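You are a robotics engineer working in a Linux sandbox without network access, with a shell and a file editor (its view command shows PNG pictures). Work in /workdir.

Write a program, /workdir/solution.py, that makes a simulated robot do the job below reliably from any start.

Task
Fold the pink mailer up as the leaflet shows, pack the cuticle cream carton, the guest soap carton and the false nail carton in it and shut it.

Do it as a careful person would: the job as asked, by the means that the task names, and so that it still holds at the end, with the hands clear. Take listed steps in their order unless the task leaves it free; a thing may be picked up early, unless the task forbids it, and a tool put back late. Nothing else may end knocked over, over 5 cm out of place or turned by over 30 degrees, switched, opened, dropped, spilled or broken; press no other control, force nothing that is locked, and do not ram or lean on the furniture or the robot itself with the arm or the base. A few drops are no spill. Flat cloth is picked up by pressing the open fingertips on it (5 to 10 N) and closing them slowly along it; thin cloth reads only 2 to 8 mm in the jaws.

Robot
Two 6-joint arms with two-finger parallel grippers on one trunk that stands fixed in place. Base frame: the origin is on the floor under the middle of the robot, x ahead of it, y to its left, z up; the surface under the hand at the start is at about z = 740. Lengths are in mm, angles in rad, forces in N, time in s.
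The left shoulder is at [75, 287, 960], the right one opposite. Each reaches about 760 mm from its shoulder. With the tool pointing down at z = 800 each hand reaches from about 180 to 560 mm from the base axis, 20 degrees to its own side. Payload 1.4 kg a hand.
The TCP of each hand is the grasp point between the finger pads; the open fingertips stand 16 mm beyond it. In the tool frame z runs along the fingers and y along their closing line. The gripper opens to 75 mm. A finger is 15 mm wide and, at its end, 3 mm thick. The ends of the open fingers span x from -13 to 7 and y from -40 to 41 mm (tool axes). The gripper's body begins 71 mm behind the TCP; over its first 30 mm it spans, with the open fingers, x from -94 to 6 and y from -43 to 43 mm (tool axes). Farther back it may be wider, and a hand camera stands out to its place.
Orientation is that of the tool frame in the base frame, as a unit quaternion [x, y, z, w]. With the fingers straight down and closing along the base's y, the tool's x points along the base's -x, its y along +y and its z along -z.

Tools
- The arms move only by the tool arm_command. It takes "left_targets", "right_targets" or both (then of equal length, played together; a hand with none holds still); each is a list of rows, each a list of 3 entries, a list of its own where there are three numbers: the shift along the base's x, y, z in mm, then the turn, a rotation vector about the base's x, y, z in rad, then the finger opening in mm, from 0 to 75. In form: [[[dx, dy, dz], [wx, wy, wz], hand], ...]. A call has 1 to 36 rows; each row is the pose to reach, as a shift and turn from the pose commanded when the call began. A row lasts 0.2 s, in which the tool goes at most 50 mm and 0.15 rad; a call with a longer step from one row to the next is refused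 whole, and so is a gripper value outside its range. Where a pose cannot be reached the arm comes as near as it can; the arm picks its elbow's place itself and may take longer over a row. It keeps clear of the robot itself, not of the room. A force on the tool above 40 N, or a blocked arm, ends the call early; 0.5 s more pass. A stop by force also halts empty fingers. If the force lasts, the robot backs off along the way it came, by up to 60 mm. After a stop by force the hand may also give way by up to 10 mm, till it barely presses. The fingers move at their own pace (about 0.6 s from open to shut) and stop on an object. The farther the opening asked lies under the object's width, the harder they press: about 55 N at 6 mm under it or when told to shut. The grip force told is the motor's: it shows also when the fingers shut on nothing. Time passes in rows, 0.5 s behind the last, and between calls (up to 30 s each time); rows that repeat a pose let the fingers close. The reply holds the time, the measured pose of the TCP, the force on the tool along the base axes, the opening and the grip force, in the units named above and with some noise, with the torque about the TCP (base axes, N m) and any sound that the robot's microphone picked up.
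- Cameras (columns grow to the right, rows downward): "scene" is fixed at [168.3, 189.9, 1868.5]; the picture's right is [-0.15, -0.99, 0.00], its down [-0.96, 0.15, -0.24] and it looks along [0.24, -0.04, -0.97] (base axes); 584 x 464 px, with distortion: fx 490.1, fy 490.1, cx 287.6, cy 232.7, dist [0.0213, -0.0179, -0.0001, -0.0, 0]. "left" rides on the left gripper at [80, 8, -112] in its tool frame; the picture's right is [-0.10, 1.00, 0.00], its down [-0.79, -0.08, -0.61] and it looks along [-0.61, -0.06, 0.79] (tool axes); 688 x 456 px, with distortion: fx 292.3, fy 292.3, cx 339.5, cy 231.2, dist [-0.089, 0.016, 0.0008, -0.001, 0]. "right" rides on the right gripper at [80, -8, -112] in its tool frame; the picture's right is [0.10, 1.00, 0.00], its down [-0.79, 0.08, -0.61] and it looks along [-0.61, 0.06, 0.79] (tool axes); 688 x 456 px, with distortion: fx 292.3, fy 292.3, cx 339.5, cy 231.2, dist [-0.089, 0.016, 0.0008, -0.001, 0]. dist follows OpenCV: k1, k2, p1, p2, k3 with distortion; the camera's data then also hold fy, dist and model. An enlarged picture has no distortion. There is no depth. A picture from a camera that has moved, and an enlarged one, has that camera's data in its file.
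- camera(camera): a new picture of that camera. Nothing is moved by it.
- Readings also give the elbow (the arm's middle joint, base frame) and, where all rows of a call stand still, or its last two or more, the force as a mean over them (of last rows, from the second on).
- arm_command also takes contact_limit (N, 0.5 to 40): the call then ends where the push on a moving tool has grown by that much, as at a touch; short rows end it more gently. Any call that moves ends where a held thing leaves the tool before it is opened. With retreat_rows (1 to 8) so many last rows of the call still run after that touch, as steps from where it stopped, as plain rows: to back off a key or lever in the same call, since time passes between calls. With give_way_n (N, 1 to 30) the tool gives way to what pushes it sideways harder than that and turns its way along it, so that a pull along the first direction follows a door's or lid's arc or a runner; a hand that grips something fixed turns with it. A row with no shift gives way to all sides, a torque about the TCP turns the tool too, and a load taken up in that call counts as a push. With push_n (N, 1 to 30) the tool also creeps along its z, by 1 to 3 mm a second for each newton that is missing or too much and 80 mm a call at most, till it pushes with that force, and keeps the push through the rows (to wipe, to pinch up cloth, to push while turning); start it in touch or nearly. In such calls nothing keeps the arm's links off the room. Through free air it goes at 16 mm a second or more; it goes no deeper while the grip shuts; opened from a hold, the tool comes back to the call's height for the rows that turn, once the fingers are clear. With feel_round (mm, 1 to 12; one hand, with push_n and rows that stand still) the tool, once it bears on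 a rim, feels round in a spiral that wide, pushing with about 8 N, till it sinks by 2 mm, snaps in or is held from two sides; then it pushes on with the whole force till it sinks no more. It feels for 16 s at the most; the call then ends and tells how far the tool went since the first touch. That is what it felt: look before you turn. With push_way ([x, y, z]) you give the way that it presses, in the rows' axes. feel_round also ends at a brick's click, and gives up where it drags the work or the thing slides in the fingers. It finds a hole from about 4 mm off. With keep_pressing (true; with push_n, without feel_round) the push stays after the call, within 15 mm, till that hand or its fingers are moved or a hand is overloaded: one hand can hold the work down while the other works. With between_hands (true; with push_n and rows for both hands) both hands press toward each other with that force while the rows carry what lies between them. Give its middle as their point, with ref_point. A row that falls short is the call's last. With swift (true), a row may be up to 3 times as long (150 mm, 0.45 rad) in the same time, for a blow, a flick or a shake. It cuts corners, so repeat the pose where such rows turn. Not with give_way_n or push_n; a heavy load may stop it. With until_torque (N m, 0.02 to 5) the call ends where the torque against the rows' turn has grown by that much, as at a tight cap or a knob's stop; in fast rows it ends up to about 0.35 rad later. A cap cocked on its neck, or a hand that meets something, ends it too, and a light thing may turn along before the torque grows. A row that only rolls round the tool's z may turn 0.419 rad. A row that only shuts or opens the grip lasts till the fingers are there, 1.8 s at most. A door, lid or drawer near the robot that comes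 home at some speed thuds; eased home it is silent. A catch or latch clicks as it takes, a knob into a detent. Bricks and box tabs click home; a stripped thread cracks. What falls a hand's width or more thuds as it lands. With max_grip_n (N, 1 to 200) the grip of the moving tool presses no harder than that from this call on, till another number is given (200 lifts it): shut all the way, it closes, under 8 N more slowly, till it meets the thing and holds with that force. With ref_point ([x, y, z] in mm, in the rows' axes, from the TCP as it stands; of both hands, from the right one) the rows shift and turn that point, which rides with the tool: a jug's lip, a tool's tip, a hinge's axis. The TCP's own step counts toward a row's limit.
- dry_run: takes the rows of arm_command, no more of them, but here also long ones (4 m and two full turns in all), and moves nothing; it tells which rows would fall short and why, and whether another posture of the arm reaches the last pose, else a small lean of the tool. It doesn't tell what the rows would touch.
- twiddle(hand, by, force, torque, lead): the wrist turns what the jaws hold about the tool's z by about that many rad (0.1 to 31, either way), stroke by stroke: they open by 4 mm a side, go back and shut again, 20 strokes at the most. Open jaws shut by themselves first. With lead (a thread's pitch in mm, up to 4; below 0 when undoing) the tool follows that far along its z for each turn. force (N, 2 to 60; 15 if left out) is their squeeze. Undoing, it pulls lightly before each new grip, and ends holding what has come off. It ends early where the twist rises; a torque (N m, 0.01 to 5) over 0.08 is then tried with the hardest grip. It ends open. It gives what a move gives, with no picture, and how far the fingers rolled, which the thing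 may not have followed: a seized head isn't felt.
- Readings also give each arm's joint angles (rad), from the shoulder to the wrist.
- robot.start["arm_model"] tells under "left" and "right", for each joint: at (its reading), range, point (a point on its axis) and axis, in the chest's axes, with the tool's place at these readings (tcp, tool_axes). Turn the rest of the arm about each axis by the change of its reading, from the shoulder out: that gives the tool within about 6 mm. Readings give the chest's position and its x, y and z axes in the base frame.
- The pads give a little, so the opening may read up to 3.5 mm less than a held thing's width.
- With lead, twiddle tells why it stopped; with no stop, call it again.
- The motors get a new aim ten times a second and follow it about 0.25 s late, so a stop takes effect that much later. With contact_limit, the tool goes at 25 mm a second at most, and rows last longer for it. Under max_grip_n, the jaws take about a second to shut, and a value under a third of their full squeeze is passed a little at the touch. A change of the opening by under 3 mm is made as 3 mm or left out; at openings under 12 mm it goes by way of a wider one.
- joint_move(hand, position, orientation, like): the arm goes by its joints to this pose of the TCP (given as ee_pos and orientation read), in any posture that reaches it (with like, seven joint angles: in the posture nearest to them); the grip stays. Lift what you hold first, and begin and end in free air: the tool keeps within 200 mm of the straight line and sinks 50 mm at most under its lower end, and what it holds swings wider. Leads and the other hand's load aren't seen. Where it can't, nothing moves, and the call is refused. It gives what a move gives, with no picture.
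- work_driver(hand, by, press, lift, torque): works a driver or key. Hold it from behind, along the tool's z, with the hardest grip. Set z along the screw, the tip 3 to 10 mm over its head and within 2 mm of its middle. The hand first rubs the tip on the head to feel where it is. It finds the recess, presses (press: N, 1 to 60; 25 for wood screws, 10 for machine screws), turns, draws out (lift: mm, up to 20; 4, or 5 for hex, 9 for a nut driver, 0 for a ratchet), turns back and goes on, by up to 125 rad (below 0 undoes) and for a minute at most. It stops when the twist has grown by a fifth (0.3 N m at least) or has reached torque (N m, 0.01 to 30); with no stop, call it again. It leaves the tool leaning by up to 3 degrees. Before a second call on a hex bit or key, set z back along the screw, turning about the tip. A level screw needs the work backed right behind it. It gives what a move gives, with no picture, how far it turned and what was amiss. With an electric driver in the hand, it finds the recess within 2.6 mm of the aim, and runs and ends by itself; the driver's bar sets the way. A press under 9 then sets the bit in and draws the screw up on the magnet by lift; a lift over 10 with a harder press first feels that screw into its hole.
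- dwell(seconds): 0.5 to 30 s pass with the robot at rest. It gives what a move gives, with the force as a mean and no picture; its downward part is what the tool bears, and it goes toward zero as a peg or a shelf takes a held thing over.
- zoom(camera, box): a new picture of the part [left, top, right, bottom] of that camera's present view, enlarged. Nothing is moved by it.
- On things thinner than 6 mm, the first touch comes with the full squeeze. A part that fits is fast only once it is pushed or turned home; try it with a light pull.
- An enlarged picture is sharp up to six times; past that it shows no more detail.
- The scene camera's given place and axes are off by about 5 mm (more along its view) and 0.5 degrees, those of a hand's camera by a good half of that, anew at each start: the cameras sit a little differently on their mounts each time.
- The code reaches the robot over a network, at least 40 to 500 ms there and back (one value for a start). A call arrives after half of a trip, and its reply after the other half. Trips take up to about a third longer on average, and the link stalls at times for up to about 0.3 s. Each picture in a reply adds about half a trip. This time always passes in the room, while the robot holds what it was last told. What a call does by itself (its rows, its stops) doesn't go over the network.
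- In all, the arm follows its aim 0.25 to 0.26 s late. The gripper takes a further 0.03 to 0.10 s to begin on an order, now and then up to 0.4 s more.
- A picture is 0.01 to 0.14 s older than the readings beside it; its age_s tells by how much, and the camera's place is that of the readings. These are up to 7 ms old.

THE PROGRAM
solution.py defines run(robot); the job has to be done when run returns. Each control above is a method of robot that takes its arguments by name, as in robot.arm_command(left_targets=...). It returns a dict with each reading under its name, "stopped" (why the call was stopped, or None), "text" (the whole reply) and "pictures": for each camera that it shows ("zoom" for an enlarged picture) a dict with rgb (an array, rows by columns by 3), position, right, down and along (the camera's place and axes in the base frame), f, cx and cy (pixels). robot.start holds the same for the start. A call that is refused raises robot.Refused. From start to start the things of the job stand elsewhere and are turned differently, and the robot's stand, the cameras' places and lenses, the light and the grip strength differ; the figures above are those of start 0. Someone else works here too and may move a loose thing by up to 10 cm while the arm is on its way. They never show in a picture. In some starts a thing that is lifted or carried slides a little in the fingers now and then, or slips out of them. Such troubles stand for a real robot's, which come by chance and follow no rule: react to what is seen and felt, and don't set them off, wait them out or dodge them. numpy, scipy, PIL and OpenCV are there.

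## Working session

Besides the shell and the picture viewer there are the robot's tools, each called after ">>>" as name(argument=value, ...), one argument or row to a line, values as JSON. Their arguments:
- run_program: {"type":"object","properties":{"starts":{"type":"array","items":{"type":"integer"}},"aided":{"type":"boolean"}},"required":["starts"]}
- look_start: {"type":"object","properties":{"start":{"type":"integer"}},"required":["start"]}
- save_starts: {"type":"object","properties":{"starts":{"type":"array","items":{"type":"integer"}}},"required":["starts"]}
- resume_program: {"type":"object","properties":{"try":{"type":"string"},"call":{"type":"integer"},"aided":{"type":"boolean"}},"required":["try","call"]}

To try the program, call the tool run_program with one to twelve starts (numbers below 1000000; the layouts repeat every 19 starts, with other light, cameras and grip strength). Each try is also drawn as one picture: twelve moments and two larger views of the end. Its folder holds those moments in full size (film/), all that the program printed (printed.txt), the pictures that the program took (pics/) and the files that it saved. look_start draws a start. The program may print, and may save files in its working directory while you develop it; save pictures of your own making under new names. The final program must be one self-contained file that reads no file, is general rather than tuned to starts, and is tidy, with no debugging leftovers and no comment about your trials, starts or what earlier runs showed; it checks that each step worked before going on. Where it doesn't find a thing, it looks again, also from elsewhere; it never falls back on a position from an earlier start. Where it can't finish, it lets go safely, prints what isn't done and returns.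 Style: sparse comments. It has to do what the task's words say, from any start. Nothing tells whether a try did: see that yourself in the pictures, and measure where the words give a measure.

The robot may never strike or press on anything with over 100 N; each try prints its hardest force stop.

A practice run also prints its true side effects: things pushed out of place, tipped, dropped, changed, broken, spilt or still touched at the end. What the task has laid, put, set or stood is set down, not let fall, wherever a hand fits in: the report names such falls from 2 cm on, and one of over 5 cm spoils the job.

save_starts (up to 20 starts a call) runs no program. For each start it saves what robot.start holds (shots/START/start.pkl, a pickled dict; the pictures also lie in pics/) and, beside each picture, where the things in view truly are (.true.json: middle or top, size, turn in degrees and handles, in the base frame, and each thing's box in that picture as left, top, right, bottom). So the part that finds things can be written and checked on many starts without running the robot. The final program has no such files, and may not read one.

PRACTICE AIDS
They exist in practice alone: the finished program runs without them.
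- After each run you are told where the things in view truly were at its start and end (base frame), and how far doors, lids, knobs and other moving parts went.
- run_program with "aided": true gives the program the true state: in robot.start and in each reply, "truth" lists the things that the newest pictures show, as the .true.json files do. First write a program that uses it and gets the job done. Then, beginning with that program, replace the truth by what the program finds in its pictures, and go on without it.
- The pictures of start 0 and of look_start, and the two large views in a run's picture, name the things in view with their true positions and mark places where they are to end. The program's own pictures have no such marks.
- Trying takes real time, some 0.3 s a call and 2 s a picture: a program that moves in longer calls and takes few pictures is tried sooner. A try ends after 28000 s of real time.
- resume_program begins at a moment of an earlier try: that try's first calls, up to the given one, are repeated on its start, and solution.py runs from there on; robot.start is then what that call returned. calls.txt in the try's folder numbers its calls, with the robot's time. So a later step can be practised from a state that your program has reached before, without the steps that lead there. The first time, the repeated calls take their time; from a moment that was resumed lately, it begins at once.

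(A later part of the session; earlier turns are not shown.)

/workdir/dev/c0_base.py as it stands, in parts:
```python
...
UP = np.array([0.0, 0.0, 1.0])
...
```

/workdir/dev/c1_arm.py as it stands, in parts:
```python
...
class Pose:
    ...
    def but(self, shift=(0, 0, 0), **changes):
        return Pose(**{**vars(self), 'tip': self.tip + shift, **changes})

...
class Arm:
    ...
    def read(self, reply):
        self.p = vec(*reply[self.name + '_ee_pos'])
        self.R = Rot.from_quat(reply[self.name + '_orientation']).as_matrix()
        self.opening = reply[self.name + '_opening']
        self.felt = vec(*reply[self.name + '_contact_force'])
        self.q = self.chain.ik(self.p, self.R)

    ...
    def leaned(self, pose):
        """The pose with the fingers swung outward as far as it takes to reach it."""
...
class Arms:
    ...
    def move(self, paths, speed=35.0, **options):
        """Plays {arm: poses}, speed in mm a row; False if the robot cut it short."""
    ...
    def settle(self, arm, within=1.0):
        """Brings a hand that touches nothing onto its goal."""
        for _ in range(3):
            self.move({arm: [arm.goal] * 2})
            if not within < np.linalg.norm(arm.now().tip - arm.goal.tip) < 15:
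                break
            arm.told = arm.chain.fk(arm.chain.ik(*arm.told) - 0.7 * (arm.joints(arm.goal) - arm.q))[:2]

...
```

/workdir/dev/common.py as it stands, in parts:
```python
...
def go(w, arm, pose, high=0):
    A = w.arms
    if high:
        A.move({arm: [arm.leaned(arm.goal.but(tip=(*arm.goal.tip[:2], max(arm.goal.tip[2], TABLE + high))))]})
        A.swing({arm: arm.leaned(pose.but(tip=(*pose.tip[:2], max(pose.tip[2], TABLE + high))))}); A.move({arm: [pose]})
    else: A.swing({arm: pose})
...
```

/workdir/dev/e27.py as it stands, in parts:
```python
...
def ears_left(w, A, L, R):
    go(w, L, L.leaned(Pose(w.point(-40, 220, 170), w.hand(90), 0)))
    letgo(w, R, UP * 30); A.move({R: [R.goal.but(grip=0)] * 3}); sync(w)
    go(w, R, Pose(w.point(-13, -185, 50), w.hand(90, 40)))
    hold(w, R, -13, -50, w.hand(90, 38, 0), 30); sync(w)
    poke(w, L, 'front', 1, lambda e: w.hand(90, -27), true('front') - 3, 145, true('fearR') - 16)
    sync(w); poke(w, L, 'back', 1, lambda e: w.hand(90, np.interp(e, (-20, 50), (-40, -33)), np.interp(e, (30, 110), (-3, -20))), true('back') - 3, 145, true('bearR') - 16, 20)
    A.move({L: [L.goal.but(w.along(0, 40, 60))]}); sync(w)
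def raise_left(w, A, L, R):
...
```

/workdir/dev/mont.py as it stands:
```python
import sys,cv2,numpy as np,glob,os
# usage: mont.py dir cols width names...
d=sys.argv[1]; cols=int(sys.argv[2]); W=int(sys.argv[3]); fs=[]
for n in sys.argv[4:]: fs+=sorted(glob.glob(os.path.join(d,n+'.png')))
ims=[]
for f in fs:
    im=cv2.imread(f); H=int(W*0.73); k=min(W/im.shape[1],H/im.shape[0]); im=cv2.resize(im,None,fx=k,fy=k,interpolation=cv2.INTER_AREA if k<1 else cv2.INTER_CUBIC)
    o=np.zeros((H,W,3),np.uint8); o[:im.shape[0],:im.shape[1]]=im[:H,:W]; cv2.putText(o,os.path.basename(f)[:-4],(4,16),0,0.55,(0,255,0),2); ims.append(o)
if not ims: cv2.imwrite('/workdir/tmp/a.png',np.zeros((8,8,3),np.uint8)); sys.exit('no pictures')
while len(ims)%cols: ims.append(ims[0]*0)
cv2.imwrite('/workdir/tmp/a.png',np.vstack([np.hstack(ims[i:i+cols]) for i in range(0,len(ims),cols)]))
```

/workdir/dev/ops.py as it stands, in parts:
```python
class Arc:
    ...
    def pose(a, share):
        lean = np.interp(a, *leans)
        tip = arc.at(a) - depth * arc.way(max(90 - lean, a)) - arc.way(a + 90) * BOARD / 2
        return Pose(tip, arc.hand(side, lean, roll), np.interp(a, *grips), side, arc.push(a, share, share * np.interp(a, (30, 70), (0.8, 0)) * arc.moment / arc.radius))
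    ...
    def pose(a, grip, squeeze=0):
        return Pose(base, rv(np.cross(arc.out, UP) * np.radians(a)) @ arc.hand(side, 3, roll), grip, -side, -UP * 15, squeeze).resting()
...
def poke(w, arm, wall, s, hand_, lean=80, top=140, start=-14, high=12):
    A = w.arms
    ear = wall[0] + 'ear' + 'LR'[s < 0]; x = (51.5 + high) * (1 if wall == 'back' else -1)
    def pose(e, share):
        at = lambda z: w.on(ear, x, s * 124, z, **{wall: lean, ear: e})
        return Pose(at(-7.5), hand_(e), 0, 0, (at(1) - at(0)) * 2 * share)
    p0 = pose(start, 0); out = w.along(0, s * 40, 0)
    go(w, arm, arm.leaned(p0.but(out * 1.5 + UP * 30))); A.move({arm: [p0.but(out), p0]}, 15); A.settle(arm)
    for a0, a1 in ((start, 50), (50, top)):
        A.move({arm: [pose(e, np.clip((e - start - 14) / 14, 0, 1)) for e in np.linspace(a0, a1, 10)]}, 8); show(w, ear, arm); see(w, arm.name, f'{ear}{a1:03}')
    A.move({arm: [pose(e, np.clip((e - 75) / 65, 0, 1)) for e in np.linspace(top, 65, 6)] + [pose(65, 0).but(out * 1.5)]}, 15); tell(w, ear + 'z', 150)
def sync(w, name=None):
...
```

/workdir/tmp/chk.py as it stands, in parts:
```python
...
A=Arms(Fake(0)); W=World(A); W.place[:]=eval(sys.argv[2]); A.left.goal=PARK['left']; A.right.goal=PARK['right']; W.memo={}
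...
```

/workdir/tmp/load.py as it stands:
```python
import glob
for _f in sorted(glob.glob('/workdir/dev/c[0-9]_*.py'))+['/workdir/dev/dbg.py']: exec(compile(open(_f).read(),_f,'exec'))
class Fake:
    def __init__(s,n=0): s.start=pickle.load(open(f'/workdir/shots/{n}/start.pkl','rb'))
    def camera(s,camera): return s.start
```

```bash
cd /workdir && cat dev/c2_blank.py dev/c3_world.py
```

```text
def _blank():
    """The panels as they lie flat: x runs toward the lid, y to the left."""
    def mirrored(half):
        return half + [(x, -y) for x, y in half[::-1]]

    out = [('floor', None, None, None, mirrored([(-51.5, 88.3), (51.5, 88.3)]), ()),
           ('front', 'floor', (-51.5, 0), (0, 1), mirrored([(-113.6, 85), (-51.5, 85)]), (3,)),
           ('back', 'floor', (51.5, 0), (0, -1), mirrored([(51.5, 85), (114.7, 85)]), ()),
           ('lid', 'back', (114.7, 0), (0, -1), mirrored([(114.7, 77), (214.2, 77)]), ()),
           ('flap', 'lid', (214.2, 0), (0, -1),
            mirrored([(214.2, 71.8), (250, 71.8), (257, 70), (263, 66), (268, 59), (270.5, 50)]),
            range(11))]
    ear = [(54.5, 85), (53.5, 127.5), (57.5, 131), (96, 131), (110.4, 105.7), (112, 85)]
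    wing = [(117.5, 77), (119.5, 86), (123.5, 95), (132, 107.5), (144, 119), (159.5, 130),
            (187.5, 130), (207.5, 77)]
    for s, side in ((1, 'L'), (-1, 'R')):
        for name, parent, hinge, outline, free in (
                ('fear', 'front', 85, [(-x, y) for x, y in ear], range(5)),
                ('bear', 'back', 85, ear, range(5)),
                ('wing', 'lid', 77, wing, range(7)),
                ('outer', 'floor', 88.3, [(-52.5, 88.3), (-52.5, 151.4), (52.5, 151.4), (52.5, 88.3)], (0, 2)),
                ('top', 'outer' + side, 151.4, [(-48.6, 151.4), (-48.6, 158), (48.6, 158), (48.6, 151.4)], (0, 2)),
                ('inner', 'top' + side, 158, [(-48.5, 158), (-45.3, 218.4), (45.3, 218.4), (48.5, 158)], range(3))):
            out.append((name + side, parent, (0, s * hinge), (s, 0), [(x, s * y) for x, y in outline], free))
    return out


class Blank:
    """The mailer as stiff panels on hinges."""

    def __init__(self):
        panels = _blank()
        self.names = [p[0] for p in panels]
        self.index = {n: i for i, n in enumerate(self.names)}
        self.parent = [self.index.get(p[1]) for p in panels]
        self.pivot = np.array([[*(p[2] or (0, 0)), 0] for p in panels], float)
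        self.axis = np.array([[*(p[3] or (0, 0)), 0] for p in panels], float)
        self.outline = [np.array(p[4], float) for p in panels]
        self.chain = np.zeros((len(panels), len(panels)), bool)
        self.borders = []
        points = []
        for i, poly in enumerate(self.outline):
            j = i
            while j:
                self.chain[i, j] = True
                j = self.parent[j]
            step = np.roll(poly, -1, 0) - poly
            normal = step[:, ::-1] * (1, -1) / np.linalg.norm(step, axis=1)[:, None]
            normal *= np.sign(((poly - poly.mean(0)) * normal).sum(1))[:, None]
            self.borders.append((normal, (poly * normal).sum(1)))
            for k in panels[i][5]:
                n = max(1, round(np.linalg.norm(step[k]) / 5))
                for t in (np.arange(n) + 0.5) / n:
                    p = poly[k] + t * step[k]
                    notch = self.names[i] == 'front' and abs(p[1]) < 15
                    tab = self.names[i].startswith('inner') and abs(p[0]) < 12
                    if not notch and not tab:
                        points.append((i, *p, 0, *normal[k], 0))
        for s in (1, -1):
            for x in (-6, 0, 6):
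                points += [(0, x, s * 78.7, 0, 0, s, 0), (0, x, s * 84, 0, 0, -s, 0)]
            points += [(0, 10.5, s * 81.3, 0, -1, 0, 0), (0, -10.5, s * 81.3, 0, 1, 0, 0)]
        points = np.array(points, float)
        self.owner, self.points, self.outward = points[:, 0].astype(int), points[:, 1:4], points[:, 4:]

    def frames(self, place, angles):
        """Rotation and shift of each panel from flat coordinates to the base frame."""
        turns = Rot.from_rotvec(self.axis * np.radians(angles)[:, None]).as_matrix()
        R = np.empty_like(turns)
        t = np.empty((len(turns), 3))
        R[0], t[0] = rz(place[2]), (place[0], place[1], TABLE + BOARD / 2)
        for i, j in enumerate(self.parent[1:], 1):
            R[i] = R[j] @ turns[i]
            t[i] = t[j] + (R[j] - R[i]) @ self.pivot[i]
        return R, t

    def hits(self, R, t, eye, points, grow=0.0):
        """For each panel and point, the share of the way from eye to point where the sight line crosses it."""
        out = np.full((len(R), len(points)), np.inf)
        for i, (normal, offset) in enumerate(self.borders):
            e, d = (eye - t[i]) @ R[i], (points - eye) @ R[i]
            k = -e[2] / np.where(abs(d[:, 2]) < 1e-9, 1e-9, d[:, 2])
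            inside = ((e[:2] + k[:, None] * d[:, :2]) @ normal.T - offset).max(1) < grow
            out[i] = np.where(inside & (k > 0), k, np.inf)
        return out


BLANK = Blank()


class View:
    """A picture with its camera; R holds the picture's right, down and along as columns."""

    def __init__(self, picture):
        self.rgb = np.asarray(picture['rgb'], np.float32)
        self.p = np.array(picture['position'], float)
        self.R = Rot.from_matrix(np.array([picture[k] for k in ('right', 'down', 'along')], float).T).as_matrix()
        self.f = np.array([picture['f'], picture.get('fy', picture['f'])], float)
        self.c = np.array([picture['cx'], picture['cy']], float)
        self.dist = np.array(picture.get('dist', np.zeros(5)), float)
        self.size = np.array(self.rgb.shape[1::-1])
        light = self.rgb.sum(2)
        bright = light > np.percentile(light, 40)
        tint = self.rgb[bright] / light[bright, None]
        grey = np.median(tint[tint[:, 0] - tint[:, 1] <= np.percentile(tint[:, 0] - tint[:, 1], 30)], axis=0)
        self.rgb = self.rgb / (3 * grey).astype(np.float32)
        self.light = self.rgb.mean(2)
        self.white = np.percentile(self.light, 85)
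        self.red = self.rgb[..., 0] - self.rgb[..., 1]

    def project(self, points, p=None, R=None):
        q = (points - (self.p if p is None else p)) @ (self.R if R is None else R)
        x = q[..., :2] / np.maximum(q[..., 2:], 1e-3)
        r2 = np.minimum((x ** 2).sum(-1, keepdims=True), 3.0)
        k1, k2, p1, p2, k3 = self.dist
        uv = x * (1 + r2 * (k1 + r2 * (k2 + r2 * k3)) + 2 * (x @ (p2, p1))[..., None]) + r2 * (p2, p1)
        return np.clip(uv * self.f + self.c, -5000, 5000)

    def inside(self, uv, border=2):
        return ((uv > border) & (uv < self.size - 1 - border)).all(-1)

    @staticmethod
    def sample(image, uv):
        uv = uv.astype(np.float32)
        return cv2.remap(image, uv[..., 0], uv[..., 1], cv2.INTER_LINEAR, borderMode=cv2.BORDER_REPLICATE)

    def rim(self, R, t):
        """The visible points of the cut edges, with their outward directions in the picture."""
        own = BLANK.owner
        points = np.einsum('nij,nj->ni', R[own], BLANK.points) + t[own]
        outward, normal = np.einsum('nij,nj->ni', R[own], BLANK.outward), R[own, :, 2]
        sight = self.p - points
        reach = np.linalg.norm(sight, axis=1)
        facing = (sight * normal).sum(1) / reach
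        points = points + normal * (np.sign(facing) * BOARD / 2)[:, None]
        uv = self.project(points)
        along = self.project(points + np.cross(normal, outward)) - uv
        across = along[:, ::-1] * (1, -1) / (np.linalg.norm(along, axis=1)[:, None] + 1e-9)
        across *= np.sign(((self.project(points + outward) - uv) * across).sum(1))[:, None]
        k = BLANK.hits(R, t, self.p, points - outward, 1.0)
        k[own, np.arange(len(own))] = np.inf
        seen = ((1 - k.min(0)) * reach < 1.0) & (abs(facing) > 0.12) & self.inside(uv, 3)
        seen &= (-sight @ self.R[:, 2] > 0.5 * reach) & (points[:, 2] > TABLE + 0.5)
        return own[seen], points[seen], uv[seen], across[seen]

    def edges(self, uv, across, span):
        """How far outward the nearest step from pink to not pink lies; nan where there is none."""
        s = np.arange(-span - 2, span + 2.01, 0.5)
        line = uv[:, None] + across[:, None] * s[:, None]
        side = across[:, None, ::-1] * (1, -1)
        red = sum(self.sample(self.red, line + d * side) for d in (-1.5, 0, 1.5)) / 3
        light = self.sample(self.light, line)
        fall = red[:, 2:-6] + red[:, 1:-7] - red[:, 6:-2] - red[:, 7:-1]
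        inner, outer = red[:, :-8] / (light[:, :-8] + 5), red[:, 8:] / (light[:, 8:] + 5)
        peak = (fall >= np.roll(fall, 1, 1)) & (fall > np.roll(fall, -1, 1))
        peak &= (inner > 0.2) & (fall > 0.5 * red[:, :-8]) & (outer < 0.8 * inner)
        peak &= (light[:, 8:] > 0.5 * light[:, :-8]) & (light[:, :-8] > 0.25 * self.white) & self.inside(line[:, 4:-4])
        peak[:, [0, -1]] = False
        s = s[4:-4]
        j = np.where(peak, abs(s), np.inf).argmin(1).clip(1, len(s) - 2)
        n = np.arange(len(j))
        a, b, c = fall[n, j - 1], fall[n, j], fall[n, j + 1]
        return np.where(peak[n, j], s[j] + 0.25 * (a - c) / np.minimum(a - 2 * b + c, -1e-6), np.nan)


class World:
    """What is known of the mailer and of the cameras' errors, as one Gaussian estimate."""

    def __init__(self, arms):
        self.arms = arms
        n = len(Arm.SPREAD)
        self.slots = {'place': slice(0, 3), 'angles': slice(3, 20), 'scene': slice(20, 26),
                      'left': slice(26, 26 + n), 'right': slice(26 + n, 26 + 2 * n)}
        self.x = np.zeros(26 + 2 * n)
        self.C = np.diag(np.r_[[1e3] * 3, [0] * 17, np.radians([0.5] * 3), [6] * 3, Arm.SPREAD, Arm.SPREAD] ** 2)
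        self.place, self.angles = self.x[self.slots['place']], self.x[self.slots['angles']]
        for arm in (arms.left, arms.right):
            arm.error = self.x[self.slots[arm.name]]

    def frames(self):
        return BLANK.frames(self.place, self.angles)

    def point(self, x, y, z=0.0):
        """From the mailer's axes, z above the table, to the base frame."""
        return vec(*self.place[:2], TABLE) + rz(self.place[2]) @ (x, y, z)

    def on(self, panel, x, y, z=0.0, **angles):
        """A point of a panel, given as it lies flat, with some hinges at other angles."""
        bent = self.angles.copy()
        for name, angle in angles.items():
            bent[BLANK.index[name]] = angle
        R, t = BLANK.frames(self.place, bent)
        return R[BLANK.index[panel]] @ (x, y, z) + t[BLANK.index[panel]]

    def hand(self, facing=0.0, ahead=0.0, left=0.0):
        return hand(self.place[2] + facing, ahead, left)

    def along(self, x, y, z=0.0):
        return rz(self.place[2]) @ (x, y, z)

    def expect(self, spread, **angles):
        for name, angle in angles.items():
            self.angles[BLANK.index[name]] = angle
        self.doubt(**dict.fromkeys(angles, spread))

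    def doubt(self, mm=0.0, **angles):
        """Forgets what a push may have changed."""
        self.C[range(3), range(3)] += vec(mm, mm, mm / 2) ** 2
        for name, spread in angles.items():
            i = 3 + BLANK.index[name]
            self.C[i, i] += spread ** 2

    def view(self, camera, box=None):
        reply = self.arms.call('zoom', camera=camera, box=box) if box else self.arms.call('camera', camera=camera)
        view = View(reply['pictures']['zoom' if box else camera])
        view.camera, view.told = camera, (view.p, view.R)
        self.aim(view)
        return view

    def aim(self, view, jitter=np.zeros(6)):
        """Puts the view's camera where it truly is; gives the twists of the errors behind that."""
        twists = np.zeros((len(self.x) + 6, 6))
        slot = self.slots[view.camera]
        if view.camera == 'scene':
            p, R = view.told[0] + self.x[slot][3:], rv(self.x[slot][:3]) @ view.told[1]
            about = p
        else:
            arm = getattr(self.arms, view.camera)
            p, R = arm.eye(*view.told)
            twists[slot], about = arm.twists(p, R), arm.p
        twists[-6:] = np.block([[np.eye(3), np.cross(about, np.eye(3))], [np.zeros((3, 3)), np.eye(3)]])
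        if view.camera == 'scene':
            twists[slot] = twists[-6:]
        view.p, view.R = about + rv(jitter[:3]) @ (p - about) + jitter[3:], rv(jitter[:3]) @ R
        return twists

    def slopes(self, view, twists, R, t, own, points, across):
        """How far each edge point moves across its edge in the picture for each unknown."""
        uv = view.project(points)
        pull = np.stack([((view.project(points + step) - uv) * across).sum(1) for step in np.eye(3)], 1)
        wrench = np.c_[np.cross(points, pull), pull]
        J = -wrench @ twists.T
        axes = np.radians(np.r_[[UP], np.einsum('nij,nj->ni', R, BLANK.axis)])
        pivots = np.r_[t[:1], np.einsum('nij,nj->ni', R, BLANK.pivot) + t]
        J[:, :2] = pull[:, :2]
        J[:, 2:20] = wrench @ np.c_[axes, np.cross(pivots, axes)].T
        J[:, 3:20] *= BLANK.chain[own]
        return J

    def fit(self, view):
        """Moves the estimate onto the edges seen; gives the share of the predicted edges that were found."""
        n = len(self.x)
        noise = np.r_[np.radians([0.12] * 3), [0.5] * 3] * (0.1 if view.camera == 'scene' else 1)
        prior, C0 = np.r_[self.x, np.zeros(6)], np.diag(np.r_[np.zeros(n), noise ** 2])
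        C0[:n, :n] = self.C
        x, C = prior, C0
        for shrink in (1, 0.7, 0.45, 0.3, 0.2, 0.1, 0, 0):
            twists = self.aim(view, x[n:])
            R, t = self.frames()
            own, points, uv, across = view.rim(R, t)
            if len(own) < 12:
                break
            J = self.slopes(view, twists, R, t, own, points, across)
            reach = np.clip(3 * shrink * np.sqrt((J @ C0 * J).sum(1)), 3, 40)
            miss = view.edges(uv, across, reach.max())
            found = abs(miss) < reach
            J, miss, scale = J[found], miss[found], reach[found] / 5
            target, left = miss + J @ (x - prior), miss
            for _ in range(4):
                weight = 1 / (1 + (left / scale) ** 2) / (1.5 * scale) ** 2
                C = np.linalg.solve(np.eye(n + 6) + C0 @ (J.T * weight) @ J, C0)
                step = C @ (J.T @ (weight * target))
                left = target - J @ step
            x = prior + step
            self.x[:] = x[:n]
        else:
            share = (abs(left) < 1.2).sum() / len(own)
            self.last = (share, len(own), np.median(abs(left)) if len(left) else 9, x[n:])
            if share > 0.3:
                self.C = (C + C.T)[:n, :n] / 2
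                self.aim(view, x[n:])
                return share
        self.x[:] = prior[:n]
        self.aim(view)
        return 0.0

    def find_flat(self):
        """Looks for the flat blank anywhere on the table."""
        view, cell = self.view('scene'), 4.0
        x, y = np.meshgrid(np.arange(-200, 1100, cell), np.arange(-700, 1000, cell))
        uv = view.project(np.stack([x, y, np.full_like(x, TABLE)], -1))
        red, light = view.sample(view.red, uv), view.sample(view.light, uv)
        pink = ((red > 0.2 * light) & (light > 0.4 * view.white) & view.inside(uv)).astype(np.float32)
        best = (0, None)
        for yaw in range(-180, 180, 3):
            shape = np.zeros((161, 161), np.float32)
            for poly in BLANK.outline:
                cv2.fillPoly(shape, [np.int32(poly @ rz(yaw)[:2, :2].T / cell + 80.5)], 1)
            shape = 2 * shape - cv2.dilate(shape, np.ones((11, 11)))
            _, score, _, (i, j) = cv2.minMaxLoc(cv2.matchTemplate(pink, shape, cv2.TM_CCORR))
            best = max(best, (score / (shape > 0).sum(), (x[j + 80, i + 80], y[j + 80, i + 80], yaw)))
        if best[0] < 0.4:
            return 0.0
        self.place[:] = best[1]
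        self.C[:3], self.C[:, :3] = 0, 0
        self.doubt(15)
        return self.fit(view)
```

```bash
cd /workdir && cat dev/dbg.py dev/common.py dev/harness.py dev/mk.sh dev/lg.sh dev/pv.sh; cat tmp/chk.py tmp/clear.py
```

```text
import pickle, time
np.set_printoptions(precision=1, suppress=True, linewidth=200)
TRUTH = {}
PICS = []


def truth_of(reply):
    fresh = []
    for t in reply.get('truth') or []:
        if 'top' not in t:
            n = t['name'].replace('pink mailer ', '')
            TRUTH[n] = t
            fresh.append(n)
    return fresh


SHORT = {'front wall': 'front', 'back wall': 'back', 'lid': 'lid', 'tuck flap': 'flap'}
for _s, _S in (('left', 'L'), ('right', 'R')):
    SHORT.update({_s + ' front ear': 'fear' + _S, _s + ' back ear': 'bear' + _S, _s + ' lid wing': 'wing' + _S,
                  _s + ' outer wall': 'outer' + _S, _s + ' wall top': 'top' + _S, _s + ' inner wall': 'inner' + _S})


def snap(w, cam, name, box=None):
    r = w.arms.call('zoom', camera=cam, box=box) if box else w.arms.call('camera', camera=cam)
    p = r['pictures']['zoom' if box else cam]
    fresh = truth_of(r)
    if name:
        cv2.imwrite(name + '.png', np.ascontiguousarray(p['rgb'][:, :, ::-1]))
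    if cam == 'scene' and not box:
        w.scene = View(p)
    return fresh


def zoomat(w, P, rad, name=None):
    if not hasattr(w, 'scene'):
        snap(w, 'scene', None)
    u, v = w.scene.project(np.array(P, float))
    k = w.scene.f[0] * rad / np.linalg.norm(P - w.scene.p)
    return snap(w, 'scene', name, [int(max(0, u - k * 1.26)), int(max(0, v - k)), int(min(584, u + k * 1.26)), int(min(464, v + k))])


def angles(fresh):
    m = TRUTH.get('pink mailer', {})
    return f"{m.get('centre')} yaw {m.get('yaw', 0) + 90} tilt {m.get('tilt')} | " + ' '.join(
        SHORT.get(n, n) + '=%.1f' % TRUTH[n]['now'] for n in sorted(fresh) if abs(TRUTH[n].get('now', 0)) >= 0.5)


def show(w, tag, *arms):
    for a in arms:
        n = a.now()
        loc = (n.tip - w.point(0, 0)) @ rz(w.place[2])
        print(tag, a.name[0], 'tip', loc, 'err', (n.tip - a.goal.tip) @ rz(w.place[2]), 'F', a.felt @ rz(w.place[2]), 'g', a.opening)


PARK = {'left': Pose((230, 600, 930), hand(60), 75), 'right': Pose((290, -420, 930), hand(-25), 75)}
def peek(w, arm, pose):
    w.arms.swing({arm: pose}); w.arms.move({arm: [pose]})
    s = w.fit(w.view(arm.name))
    if s < 0.45: print('peek', arm.name, 'share %.2f n %d mad %.2f' % w.last[:3])
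    arm.goal = arm.now(); arm.let_rest()
def cal_left(w):
    c = w.point(0, 0)
    for d, h in (((30, 0, 200), (0, 0, 0)), ((30, 30, 110), (-50, 10, 0)), ((20, 0, 100), (40, 10, 0)), ((60, 0, 90), (0, 25, -25)), ((30, -60, 80), (-20, 10, 30)),
                 ((-30, 0, 70), (-80, 0, 20)), ((0, 60, 70), (70, 0, -20)), ((80, 0, 70), (-10, 20, 0))):
        peek(w, w.arms.left, Pose(c + d, hand(*h), 0))
def cal_right(w):
    c = w.point(0, 0); R = w.arms.right
    for d, h in (((20, -150, 150), (60, 15, 0)), ((20, -90, 100), (30, 20, 25)), ((0, -80, 100), (100, 28, -20)), ((20, -20, 90), (70, 42, 0)), ((0, -120, 70), (0, 5, 30)), ((20, -60, 80), (135, 15, -38))):
        p = Pose(c + d, hand(*h), 0)
        if R.reaches(p): peek(w, R, p)
        else: print('no reach', d, h)
def unit(v): return v / np.linalg.norm(v)
def go(w, arm, pose, high=0):
    A = w.arms
    if high:
        A.move({arm: [arm.leaned(arm.goal.but(tip=(*arm.goal.tip[:2], max(arm.goal.tip[2], TABLE + high))))]})
        A.swing({arm: arm.leaned(pose.but(tip=(*pose.tip[:2], max(pose.tip[2], TABLE + high))))}); A.move({arm: [pose]})
    else: A.swing({arm: pose})
def overview(w):
    L = w.arms.left
    go(w, L, Pose(w.point(20, 0, 170), hand(0), 75)); old = w.place.copy(); w.find_flat(); s = w.fit(w.view('left')); print('   flat at', '%.2f' % s, w.place)
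    L.goal = L.now()
def shift(w, to):
    A, L = w.arms, w.arms.left
    d = np.r_[np.subtract(to, w.place[:2]), 0]
    on = Pose(w.point(0, 0, BOARD), hand(0), 0)
    go(w, L, on.but(UP * 40)); A.press(L, on, 7); start = L.now().tip
    pull = L.goal.force + unit(d) * 3.5
    A.move({L: [L.goal.but(force=pull), L.goal.but(tip=start + d, force=pull)]}, 10); A.insist(L, unit(d))
    A.release(L, UP * 50)
def turn(w, by):
    A, L = w.arms, w.arms.left
    s = np.sign(by); c = w.point(50, -70); p = w.point(s * (46 + 6), 200); R = w.hand(by * -0.5)
    n = w.along(-s, 0)
    on = Pose(p - n * 10, R, 0)
    go(w, L, on.but(UP * 40)); h = A.press(L, on, 3)
    path = [L.goal.but(tip=c + rz(a) @ (p - c) + UP * h, R=rz(a) @ R, force=rz(a) @ n * 2.5 - UP * 2.5) for a in np.linspace(0, by, 8)]
    A.move({L: path}, 8); show(w, 'turned', L)
    A.release(L, UP * 50 - rz(by) @ n * 8)
def tell(w, name=None, rad=230):
    f = zoomat(w, w.point(30, 0, 40), rad, name)
    print('   TRUE', angles(f))
def see(w, arm, name=None):
    r = w.arms.call('camera', camera=arm); f = truth_of(r)
    if name: cv2.imwrite(name + '.png', np.ascontiguousarray(r['pictures'][arm]['rgb'][:, :, ::-1]))
    print('   TRUE', angles(f))
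def prepare(w, A, L, R, site=(345, 260, -15)):
    A.swing({L: PARK['left'], R: PARK['right']})
    w.find_flat(); cal_left(w)
    for _ in range(3):
        if abs(w.place[2] - site[2]) > 2: turn(w, site[2] - w.place[2]); overview(w)
    for _ in range(3):
        if np.linalg.norm(w.place[:2] - site[:2]) > 6: shift(w, site[:2]); overview(w)
    go(w, L, PARK['left']); cal_right(w)
import pickle as _pk, os as _os, builtins as _b
class Counted:
    def __init__(s, robot, start, count):
        s._r, s.Refused, s.start, s.count = robot, robot.Refused, start, count
    def __getattr__(s, name):
        def call(**kw):
            r = getattr(s._r, name)(**kw); s.count += 1
            return r
        return call
_log = open('log.txt', 'w'); _rp = [None]
def print(*a, **k):
    _b.print(f'[{_rp[0].count}]' if _rp[0] else '', *a, file=_log, flush=True)
def _save(w, name):
    arms = {a.name: {k: vars(v) if k == 'goal' else v for k, v in vars(a).items() if k not in ('chain', 'error')} for a in (w.arms.left, w.arms.right)}
    _pk.dump(dict(count=_rp[0].count, start=dict(_rp[0].start), x=w.x, C=w.C, arms=arms, truth=TRUTH, memo=getattr(w, 'memo', {})), open(name + '.ck', 'wb'))
def _load(ck, robot):
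    _rp[0] = Counted(robot, ck['start'], ck['count'])
    w = World(Arms(_rp[0])); w.x[:] = ck['x']; w.C = ck['C']; TRUTH.update(ck['truth']); w.memo = ck['memo']
    for a in (w.arms.left, w.arms.right):
        vars(a).update(ck['arms'][a.name]); a.goal = Pose(**a.goal)
    return w
def run(robot):
    stages = list(STAGES)
    if RESUME:
        w = _load(_pk.load(open(f'/workdir/runs/{RESUME[0]}/{RESUME[1]}.ck', 'rb')), robot)
        stages = stages[[f.__name__ for f in stages].index(RESUME[1]):]
    else:
        _rp[0] = Counted(robot, robot.start, 0); w = World(Arms(_rp[0])); w.memo = {}
    for f in stages:
        _save(w, f.__name__); print('==', f.__name__)
        if f.__name__ == STOP: return
        f(w, w.arms, w.arms.left, w.arms.right)
    _save(w, 'end')
#!/bin/bash
# mk.sh exp [run stage [stop]]
cd /workdir; cat dev/c[0-9]_*.py dev/dbg.py dev/common.py dev/ops.py dev/$1.py dev/harness.py > solution.py
if [ -n "$2" ] && [ "$2" != - ]; then r=$(basename $(ls -d runs/$2* | head -1)); [ -e runs/$r/$3.ck ] || cp runs/$r/end.ck runs/$r/$3.ck
 echo "RESUME=('$r','$3')" >> solution.py; python3 -c "import pickle;print('$r',pickle.load(open('runs/$r/$3.ck','rb'))['count'])"; else echo "RESUME=()" >> solution.py; fi
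echo "STOP='$4'" >> solution.py
python3 -m py_compile solution.py
#!/bin/bash
# lg.sh [from_call]: log of the newest run; TRUE/SYNC lines show only what changed
d=$(ls -dt /workdir/runs/*/ | head -1); echo $d
python3 - "$d" "${1:-0}" <<'P'
import sys,re
last={};pose=None
for l in open(sys.argv[1]+'log.txt'):
    m=re.match(r'\[(\d+)\]',l); c=int(m[1]) if m else 0; l=re.sub(r' +',' ',l.rstrip())
    if '|' in l and ('TRUE' in l or 'SYNC' in l):
        a,b=l.split('|'); p=a.split(' ',2)[2]; out=[]
        for k,v in re.findall(r'(\S+)=(\S+)',b):
            if abs(float(v)-last.get(k,0))>=0.8: out.append(f'{k}={float(v):.0f}'); last[k]=float(v)
        l=f'[{c}]   '+(p.replace('.0','') if p!=pose else '')+' '.join(out); pose=p
        if l.endswith('   '): continue
    if l.endswith('[]'): l=l[:-2]
    if c>=int(sys.argv[2]) and len(l)>7: print(l[:220])
P
tail -3 $d/printed.txt 2>/dev/null | cut -c1-200
#!/bin/bash
# pv.sh from_call cols width globs: log + montage of newest run
cd /workdir; dev/lg.sh $1; shift; python3 dev/mont.py $(ls -dt runs/*/ | head -1) "$@"
# offline reach check: chk.py eN [site] [first stage]
import sys
exec(open('tmp/load.py').read())
for _f in ('dev/common.py','dev/ops.py',f'dev/{sys.argv[1]}.py'): exec(compile(open(_f).read(),_f,'exec'))
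exec(open('tmp/clear.py').read())
NEAR={}
def _move(self, paths, speed=35, **o):
    for arm, path in paths.items():
        at=arm.goal
        for p in path:
            n=int(np.linalg.norm(p.tip-at.tip)/12)+1
            for i in range(n):
                m=at.toward(p,(i+1)/n)
                for k,d in clearance(W,arm,m,A.right if arm is A.left else A.left).items():
                    if d<6 and d<NEAR.get((arm.name[0],*k),(99,))[0]: NEAR[arm.name[0],*k]=(d,((m.tip-W.point(0,0))@rz(W.place[2])).round())
            at=p
            q=arm.joints(p); s=arm.chain.slack(q)
            if s<0.03 or q[2]+ (2.98-arm.chain.limits[2][1])>2.76: print('  !!',arm.name,((p.tip-W.point(0,0))@rz(W.place[2])).round(),'slack %.2f'%s,'q3 %.2f'%(q[2]+2.98-arm.chain.limits[2][1]),np.degrees(q).round())
        arm.goal=path[-1]; arm.q=arm.joints(arm.goal); arm.felt=UP*10
    return True
Arms.land=lambda s,a,p,n:(_move(s,{a:[p.but(force=-UP*n)]}),0)[1]; Arms.move=_move; Arms.settle=lambda *a,**k:None
A=Arms(Fake(0)); W=World(A); W.place[:]=eval(sys.argv[2]); A.left.goal=PARK['left']; A.right.goal=PARK['right']; W.memo={}
sound=sync=show=see=tell=lambda *a,**k:None
Arms.reply={"text":""}
names=[f.__name__ for f in STAGES]
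for f in STAGES[names.index(sys.argv[3]) if len(sys.argv)>3 else 1:]:
    print('==',f.__name__)
    true=lambda n:{'back':{'back1':34,'back2':68}.get(f.__name__,88),'front':18 if f.__name__=='front' else 88,'outerL':40,'outerR':40,'topL':18,'topR':18,'innerL':20,'innerR':20,'fearR':-41,'bearR':-41}.get(n,0)
    for k,v in globals().get('STATE',{}).get(f.__name__,{}).items(): W.angles[BLANK.index[k]]=v
    f(W,A,A.left,A.right)
    print('  near:','; '.join(f"{'/'.join(k)} {d:.0f} at {p}".replace('.','') for k,(d,p) in NEAR.items() if not (k[1]=='finger' and k[2] in globals().get('TOUCH',{}).get(f.__name__,'')))); NEAR.clear()
def _box(x,y,z,step=6):
    g=np.stack(np.meshgrid(*[np.linspace(a,b,max(2,int(abs(b-a)/step)+1)) for a,b in (x,y,z)]),-1).reshape(-1,3)
    return g[((g==g.min(0))|(g==g.max(0))).any(1)]
def hand_points(grip,side):
    P={}
    f=[]
    for d in np.arange(0,72,4.):
        x0=6-np.interp(d,(0,17,35,53,62),(10,27,42,69,98)); t=np.interp(d,(0,62),(3,28))
        for s in (1,-1):
            for x in np.linspace(x0,6,6): f+=[(x,s*(grip/2+t),18-d),(x,s*grip/2,18-d)]
    P['finger']=np.array(f)
    P['rail']=_box((-94,6),(-52,52),(-101,-71))
    P['motor']=np.array([(-44+33*np.cos(a),33*np.sin(a),z) for a in np.arange(0,6.3,0.3) for z in range(-210,-100,8)])
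    P['cam']=np.r_[_box((58,104),(side*8-22,side*8+22),(-140,-96)),_box((-10,60),(-15,15),(-150,-125))]
    return P
def clearance(w,arm,pose,other=None):
    R,t=w.frames(); out={}
    H={k:pose.tcp+v@pose.R.T for k,v in hand_points(pose.grip,1 if arm.name=='left' else -1).items()}
    for k,P in H.items():
        if k!='finger': out[k,'table']=P[:,2].min()-TABLE
        else: out['flare','table']=P[len(P)//4:,2].min()-TABLE
        for i,(n,o) in enumerate(BLANK.borders):
            q=(P-t[i])@R[i]; d=np.hypot(np.maximum((q[:,:2]@n.T-o).max(1),0),q[:,2])-1.4
            out[k,BLANK.names[i]]=d.min()
        if other is not None:
            from scipy.spatial import cKDTree
            O=np.concatenate([other.goal.tcp+v@other.goal.R.T for v in hand_points(other.goal.grip,1 if other.name=='left' else -1).values()])
            out[k,'HAND']=cKDTree(O).query(P)[0].min()-10
    return out
```

View /workdir/start0/pics/000_scene.png

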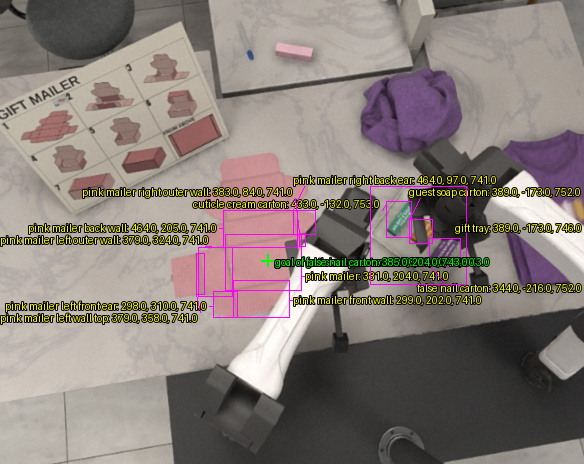

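```bash
cd /workdir && python3 tmp/chk.py e27 '(362,263,-17)' ears_left; dev/lg.sh 250 | tail -60
```

```text
== ears_left
  !! left [ 90. 140.  18.] slack -0.30 q3 0.24 [ 25.  83. -74.  18. -31.  41.]
  !! left [ 74. 119.  19.] slack 0.03 q3 0.73 [ 25.  70. -46.   3. -31.  42.]
  !! left [ 21. 208.  84.] slack -0.05 q3 0.73 [ 37.  60. -46.   7. -27.  34.]
  near: r/rail/wingR 4 at [ -9 -91  53]; r/rail/flap 4 at [ -9 -91  53]; r/rail/lid 5 at [-10 -78  53]; l/finger/front 0 at [-24  57  16]; l/cam/wingL 4 at [ 90 100  18]; l/rail/wingL 5 at [25 57 24]
== raise_left
land 0
  near: l/finger/fearL 0 at [-20 149   6]; l/finger/bearL 4 at [-20 149   6]
== roll_left
land 0
  near: 
/workdir/runs/061_start0/
[252] == ears_left
[257]   [361, 260, 742] yaw -17 tilt 0 back=91 fearL=-40 wingL=1 bearR=-43 fearR=-40 wingR=1
[272] hold -1.3 r tip [-15.2 -50.8 -1.3] err [-2.8 -4. -6.4] F [ 0.7 4.6 24.3] g 0.0
[273]   [362, 262, 741] yaw -17 tilt 0 front=95
[279] fearL l tip [-19.5 116.6 12.7] err [6.7 0.7 2.6] F [-3.3 -1.5 1.5] g 0.0
[280]   front=93 bearL=-42 fearL=53
[281] fearL l tip [-27.3 53.7 10.8] err [-4.6 -3.7 0.8] F [ 1.9 3.2 -1.7] g 0.0
[282]   front=91 fearL=148
[284]   front=89 fearL=78
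[291] bearL l tip [ 10.2 108.8 10.2] err [-16.7 -7. -1.7] F [ 4.1 4. -1.4] g 0.0
[292]   [355, 262, 741] yaw -13 tilt 0 back=86 bearL=56
[293] bearL l tip [12.7 50.6 14.2] err [-10.7 -6.7 2.2] F [-1.4 2.7 0.5] g 0.0
[294]   back=80 bearL=146 wingL=-5
[296]   bearL=78
[298]   wingL=-1
[298] == raise_left
[306] land 2.4254164237976283
[306] landed l tip [-23.4 150.3 6.1] err [-3.1 1.8 -1.4] F [ 2.2 -2.2 6.5] g 74.5
[307] shut l tip [-22.9 157.8 5.7] err [-2.5 9.3 -1.8] F [1.7 2.7 8.5] g 54.3
[308] peeled l tip [-22.7 154.9 2.8] err [-2.4 6.4 -5.5] F [-2.6 1.8 24.1] g 54.0
[309]   innerL=23
[311] shut l tip [-22.6 157.3 4.1] err [-2.2 8.8 -3.4] F [-1.9 2.6 17.2] g 54.0
[312] peeled l tip [-22.5 153.8 3.3] err [-2.1 5.3 -5.3] F [-0.5 4.9 11.5] g 54.0
[313]   innerL=28 topL=2
[316]   innerL=7 topL=-1
[326] land 1.995779526041133
[330] in l tip [-18.8 210. 8.1] err [-0.8 -4.4 1.4] F [ 0.5 3.9 -1.5] g 50.9
[331]   innerL=11 outerL=1 topL=1
[332] raised l tip [-17.5 71.6 120.7] err [ 0.5 -3.3 1.7] F [2.2 3.9 0.4] g 16.7
[333]   front=84 fearL=89 innerL=20 outerL=86 topL=8
[334] over l tip [-20. 33.7 74.4] err [-2. -1.8 1.6] F [-1. 0.7 3. ] g 13.7
[335]   bearL=89 innerL=30 outerL=87 topL=60
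[338]   innerL=12 topL=26
[338] == roll_left
[338] 87.0 25.6 12.1
[343]   bearL=78 fearL=78 outerL=26 topL=24
[344] roll l tip [-20.6 68.7 87. ] err [ -2.6 -10.1 6.8] F [ 1.2 3.4 -0.8] g 25.8
[345]   outerL=35
[346] roll l tip [-24.1 64.3 73.8] err [-6.1 -7.7 0.9] F [2.7 1.7 2.3] g 25.5
[347]   fearL=77
[348] roll l tip [-22.6 61.9 68.4] err [-4.6 -8.2 2. ] F [2. 1.9 7. ] g 25.5
[349]   front=86 outerL=30
[350] roll l tip [-18.7 61.3 62.9] err [-0.7 -9.7 3.7] F [3.4 1.3 9.4] g 25.5
[351]   front=89 fearL=74 outerL=16
[352] roll l tip [-31.4 70.9 40.3] err [-13.4 -18.8 -2.7] F [ 3. 0.8 -0.5] g 25.8
[353]   front=86 fearL=75 outerL=26
[354] roll l tip [-24.9 71.1 25.8] err [ -6.9 -18.6 -0.2] F [-0.9 -1.8 6.9] g 19.4
[356] roll l tip [-16.5 72.9 19.6] err [ 1.5 -16.8 5.6] F [-0.7 -7.8 28.6] g 12.5
[357]   front=93 fearL=60
[358] pinch l tip [-16.6 83.6 14.2] err [ 1.4 -1.4 2.2] F [-1.9 -2.2 1.5] g 0.8
[359]   front=84 fearL=42 outerL=10
[361]   front=80 fearL=34
```

```bash
cd /workdir && python3 - <<'E'
s=open('dev/ops.py').read()
s=s.replace("go(w, arm, arm.leaned(p0.but(out * 1.5 + UP * 30))); A.move({arm: [p0.but(out), p0]}, 15); A.settle(arm)",
"go(w, arm, arm.leaned(p0.but(out * 1.2 + UP * 30))); A.move({arm: [arm.leaned(p0.but(out * 0.8)), arm.leaned(p0.but(out * 0.4)), arm.leaned(p0)]}, 15); A.settle(arm)")
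s=s.replace("A.move({arm: [pose(e, np.clip((e - start - 14) / 14, 0, 1)) for e in np.linspace(a0, a1, 10)]}, 8)","A.move({arm: [arm.leaned(pose(e, np.clip((e - start - 14) / 14, 0, 1))) for e in np.linspace(a0, a1, 10)]}, 8)")
s=s.replace("[pose(65, 0).but(out * 1.5)]}, 15)","[arm.leaned(pose(65, 0).but(out * 1.5))]}, 15)")
open('dev/ops.py','w').write(s)
E
python3 tmp/chk.py e27 '(362,263,-17)' ears_left; dev/mk.sh e27 059 ears_left
```

```text
== ears_left
  !! left [ 21. 208.  84.] slack -0.05 q3 0.73 [ 37.  60. -46.   7. -27.  34.]
  near: r/rail/wingR 4 at [ -9 -91  53]; r/rail/flap 4 at [ -9 -91  53]; r/rail/lid 5 at [-10 -78  53]; l/finger/front 0 at [-24  57  16]; l/cam/wingL 2 at [ 86 107  18]; l/rail/wingL 5 at [25 57 24]
== raise_left
land 0
  near: l/finger/fearL 0 at [-20 149   6]; l/finger/bearL 4 at [-20 149   6]
== roll_left
land 0
  near: 
059_start0 252
```

```bash
cd /workdir && sed -i 's/A.move({L: \[L.goal.but(w.along(0, 40, 60))\]}); sync(w)/A.move({L: [L.leaned(L.goal.but(w.along(0, 40, 60)))]}); sync(w)/' dev/e27.py && dev/mk.sh e27 059 ears_left
```

```text
059_start0 252
```

>>> resume_program(
  try="059_start0",
  call=252,
  aided=true,
)

```text
start 0: the program ran to its end; ended at 545 s after 102 calls; force stops 0; side effects: gift is still touched; gift left front ear is still touched; gift left inner is still touched; picture: runs/062_start0/film.png
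truly, at the start (base frame, mm): pink mailer middle [381.0, 204.0, 741.0], turned -89.0 degrees; cuticle cream carton middle [433.0, -132.0, 753.0], turned 134.0 degrees; pink mailer top [385.0, 204.0, 743.0], turned -89.0 degrees; guest soap carton middle [389.0, -173.0, 752.0], turned 134.0 degrees; false nail carton middle [344.0, -216.0, 752.0], turned 134.0 degrees; gift tray middle [389.0, -173.0, 746.0], turned 134.0 degrees; pink mailer right front ear middle [301.0, 95.0, 741.0], turned to -0.0 degrees (shut 90.0, open 0.0); pink mailer right inner wall middle [384.0, 15.0, 741.0], turned to -0.0 degrees (shut 90.0, open 0.0); pink mailer front wall middle [299.0, 202.0, 741.0], turned to 0.0 degrees (shut 90.0, open 0.0); pink mailer right outer wall middle [383.0, 84.0, 741.0], turned to -0.0 degrees (shut 90.0, open 0.0); pink mailer right wall top middle [383.0, 49.0, 741.0], turned to -0.0 degrees (shut 90.0, open 0.0); pink mailer right back ear middle [464.0, 97.0, 741.0], turned to 0.0 degrees (shut 90.0, open 0.0); pink mailer left front ear middle [298.0, 310.0, 741.0], turned to -0.0 degrees (shut 90.0, open 0.0); pink mailer back wall middle [464.0, 205.0, 741.0], turned to -0.0 degrees (shut 90.0, open 0.0); pink mailer left outer wall middle [379.0, 324.0, 741.0], turned to -0.0 degrees (shut 90.0, open 0.0); pink mailer left wall top middle [379.0, 358.0, 741.0], turned to -0.0 degrees (shut 90.0, open 0.0)
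truly, at the end (base frame, mm): pink mailer middle [361.0, 262.0, 741.0], turned -107.0 degrees; cuticle cream carton middle [433.0, -132.0, 753.0], turned 134.0 degrees; pink mailer top [365.0, 261.0, 743.0], turned -107.0 degrees; guest soap carton middle [389.0, -173.0, 752.0], turned 134.0 degrees; false nail carton middle [344.0, -216.0, 752.0], turned 134.0 degrees; pink mailer left front ear middle [356.0, 351.0, 773.0], turned to 94.1 degrees (shut 90.0, open 0.0); pink mailer left back ear middle [416.0, 333.0, 773.0], turned to 92.5 degrees (shut 90.0, open 0.0); pink mailer left inner wall middle [396.0, 375.0, 751.0], turned to 58.0 degrees (shut 90.0, open 0.0); pink mailer right outer wall middle [326.0, 147.0, 742.0], turned to 0.0 degrees (shut 90.0, open 0.0); pink mailer left outer wall middle [396.0, 377.0, 741.0], turned to -0.0 degrees (shut 90.0, open 0.0); pink mailer right front ear middle [266.0, 185.0, 770.0], turned to -40.5 degrees (shut 90.0, open 0.0); pink mailer front wall middle [310.0, 278.0, 773.0], turned to 85.3 degrees (shut 90.0, open 0.0); pink mailer left wall top middle [405.0, 405.0, 745.0], turned to 116.2 degrees (shut 90.0, open 0.0); pink mailer right back ear middle [398.0, 145.0, 770.0], turned to -42.6 degrees (shut 90.0, open 0.0); pink mailer back wall middle [413.0, 246.0, 773.0], turned to 84.8 degrees (shut 90.0, open 0.0); pink mailer right wall top middle [316.0, 114.0, 742.0], turned to -0.2 degrees (shut 90.0, open 0.0)
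truly, parts that move: pink mailer right front ear turns from 90 (shut) to 0 (open) degrees: -0 at the start, -40.5 to -0 on the way, -40.5 at the end; pink mailer right inner wall turns from 90 (shut) to 0 (open) degrees: -0 at the start, -0 to 0.3 on the way, 0.2 at the end; pink mailer front wall turns from 90 (shut) to 0 (open) degrees: 0 at the start, 0 to 94.9 on the way, 85.3 at the end; pink mailer right outer wall turns from 90 (shut) to 0 (open) degrees: -0 at the start, -0 to -0 on the way, 0 at the end; pink mailer right wall top turns from 90 (shut) to 0 (open) degrees: -0 at the start, -0.3 to -0 on the way, -0.2 at the end; pink mailer right back ear turns from 90 (shut) to 0 (open) degrees: 0 at the start, -42.6 to 0 on the way, -42.6 at the end; pink mailer left front ear turns from 90 (shut) to 0 (open) degrees: -0 at the start, -40.5 to 145.4 on the way, 94.1 at the end; pink mailer back wall turns from 90 (shut) to 0 (open) degrees: -0 at the start, -0 to 95.2 on the way, 84.8 at the end
```

```bash
cd /workdir && dev/pv.sh 250 4 400 'p?' 'r?'
```

```text
/workdir/runs/062_start0/
[252] == ears_left
[257]   [361, 260, 742] yaw -17 tilt 0 back=91 fearL=-40 wingL=1 bearR=-43 fearR=-40 wingR=1
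[272] hold -1.1 r tip [-14.4 -50.2 -0.7] err [-3.4 -3.6 -6.1] F [-0.7 5.7 23.6] g 0.0
[273]   [362, 263, 741] yaw -17 tilt 0 front=95
[279] fearL l tip [-22.9 114.7 15.4] err [ 3.2 -1.1 2.7] F [-3.4 -0.9 1.2] g 0.0
[280]   front=93 bearL=-42 fearL=51
[281] fearL l tip [-25.1 54.5 12.9] err [-2.4 -2.9 0.4] F [ 2.9 2.6 -1.2] g 0.0
[282]   front=91 fearL=145
[284]   front=90 fearL=76
[291] bearL l tip [ 22.5 112.8 23.4] err [-4.8 -3.1 1.1] F [ 4.4 4.6 -0.8] g 0.0
[292]   [361, 263, 741] yaw -17 tilt 0 back=93 bearL=50
[293] bearL l tip [19. 54.7 23.3] err [-4.9 -2.6 0.8] F [ 0.7 3.5 -1.7] g 0.0
[294]   back=85 front=83 bearL=138
[296]   bearL=72
[298] == raise_left
[306] land 2.1837701314493643
[306] landed l tip [-24.6 149.6 5.3] err [-2.6 2.7 -1.9] F [-0.4 -3.2 10.7] g 74.9
[307] shut l tip [-24.6 151.3 4.6] err [-2.6 4.4 -2.6] F [ 1.4 2.8 10. ] g 68.0
[308] peeled l tip [-23.4 149.4 3.7] err [-1.4 2.5 -4.3] F [-3.1 1.2 20.7] g 65.0
[309]   innerL=12 topL=11
[311] shut l tip [-23.3 152.5 4.2] err [-1.2 5.7 -3.1] F [ 0.5 3. 15.2] g 64.2
[312] peeled l tip [-23.2 150.8 2.9] err [-1.2 3.9 -5.4] F [-0.1 5.5 11.8] g 59.3
[313]   innerL=29 topL=4
[316]   innerL=10
[317] == roll_left
[328] land 2.1684272274535488
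[333] in l tip [-17.9 207.5 7.6] err [ 0.1 -7. 0.7] F [ 1.1 5.3 -2. ] g 51.3
[334]   [361, 262, 741] yaw -17 tilt 0 innerL=12 outerL=1 topL=1
[335] raised l tip [-16.9 71.8 118.7] err [ 1.1 -3.5 0.4] F [ 2.3 4.2 -0.2] g 18.6
[336]   back=81 front=81 fearL=88 innerL=21 outerL=85 topL=8
[337] roll l tip [-17.5 35.3 84.5] err [ 0.5 -2.9 1.1] F [0.3 1. 3.9] g 15.6
[338]   bearL=90 fearL=90 innerL=30 outerL=90 topL=46
[339] roll l tip [-16.7 35.2 82.7] err [ 1.3 -2.4 1.1] F [-1.8 -3.5 2.2] g 0.0
[340]   bearL=89 fearL=89 innerL=29 outerL=87 topL=52
[341] roll l tip [-17.3 33.4 82.6] err [ 0.7 -3.9 -0.2] F [-2.5 -2.3 2.1] g 65.7
[342]   bearL=76 fearL=77 innerL=28 outerL=44 topL=73
[343] roll l tip [-16.1 41.7 56.9] err [1.9 6.6 1.5] F [-1.6 2.8 9.6] g 63.1
[344]   back=84 bearL=72 innerL=25 outerL=28 topL=96
[345] roll l tip [-15.4 96.3 38.3] err [2.6 6.6 2.3] F [-0.5 2.4 4.9] g 47.9
[346]   front=86 bearL=99 fearL=99 innerL=24 outerL=15 topL=125
[347] roll l tip [-16. 86.3 19.3] err [ 2. -3.4 -0.7] F [-0.1 0.7 5.5] g 23.9
[348]   bearL=101 fearL=101 innerL=25 outerL=3 topL=144
[349] roll l tip [-15.1 85. 15.4] err [ 2.9 -4.7 0.4] F [-0.5 -0.4 6.1] g 15.6
[350]   bearL=104 fearL=105 topL=148
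[351] pinch l tip [-15.5 82.9 14.4] err [ 2.5 -2.1 0.4] F [ 0.2 -2.7 5.2] g 2.7
[352]   bearL=93 fearL=93 innerL=59 topL=118
[354]   fearL=94 innerL=58 topL=116
```

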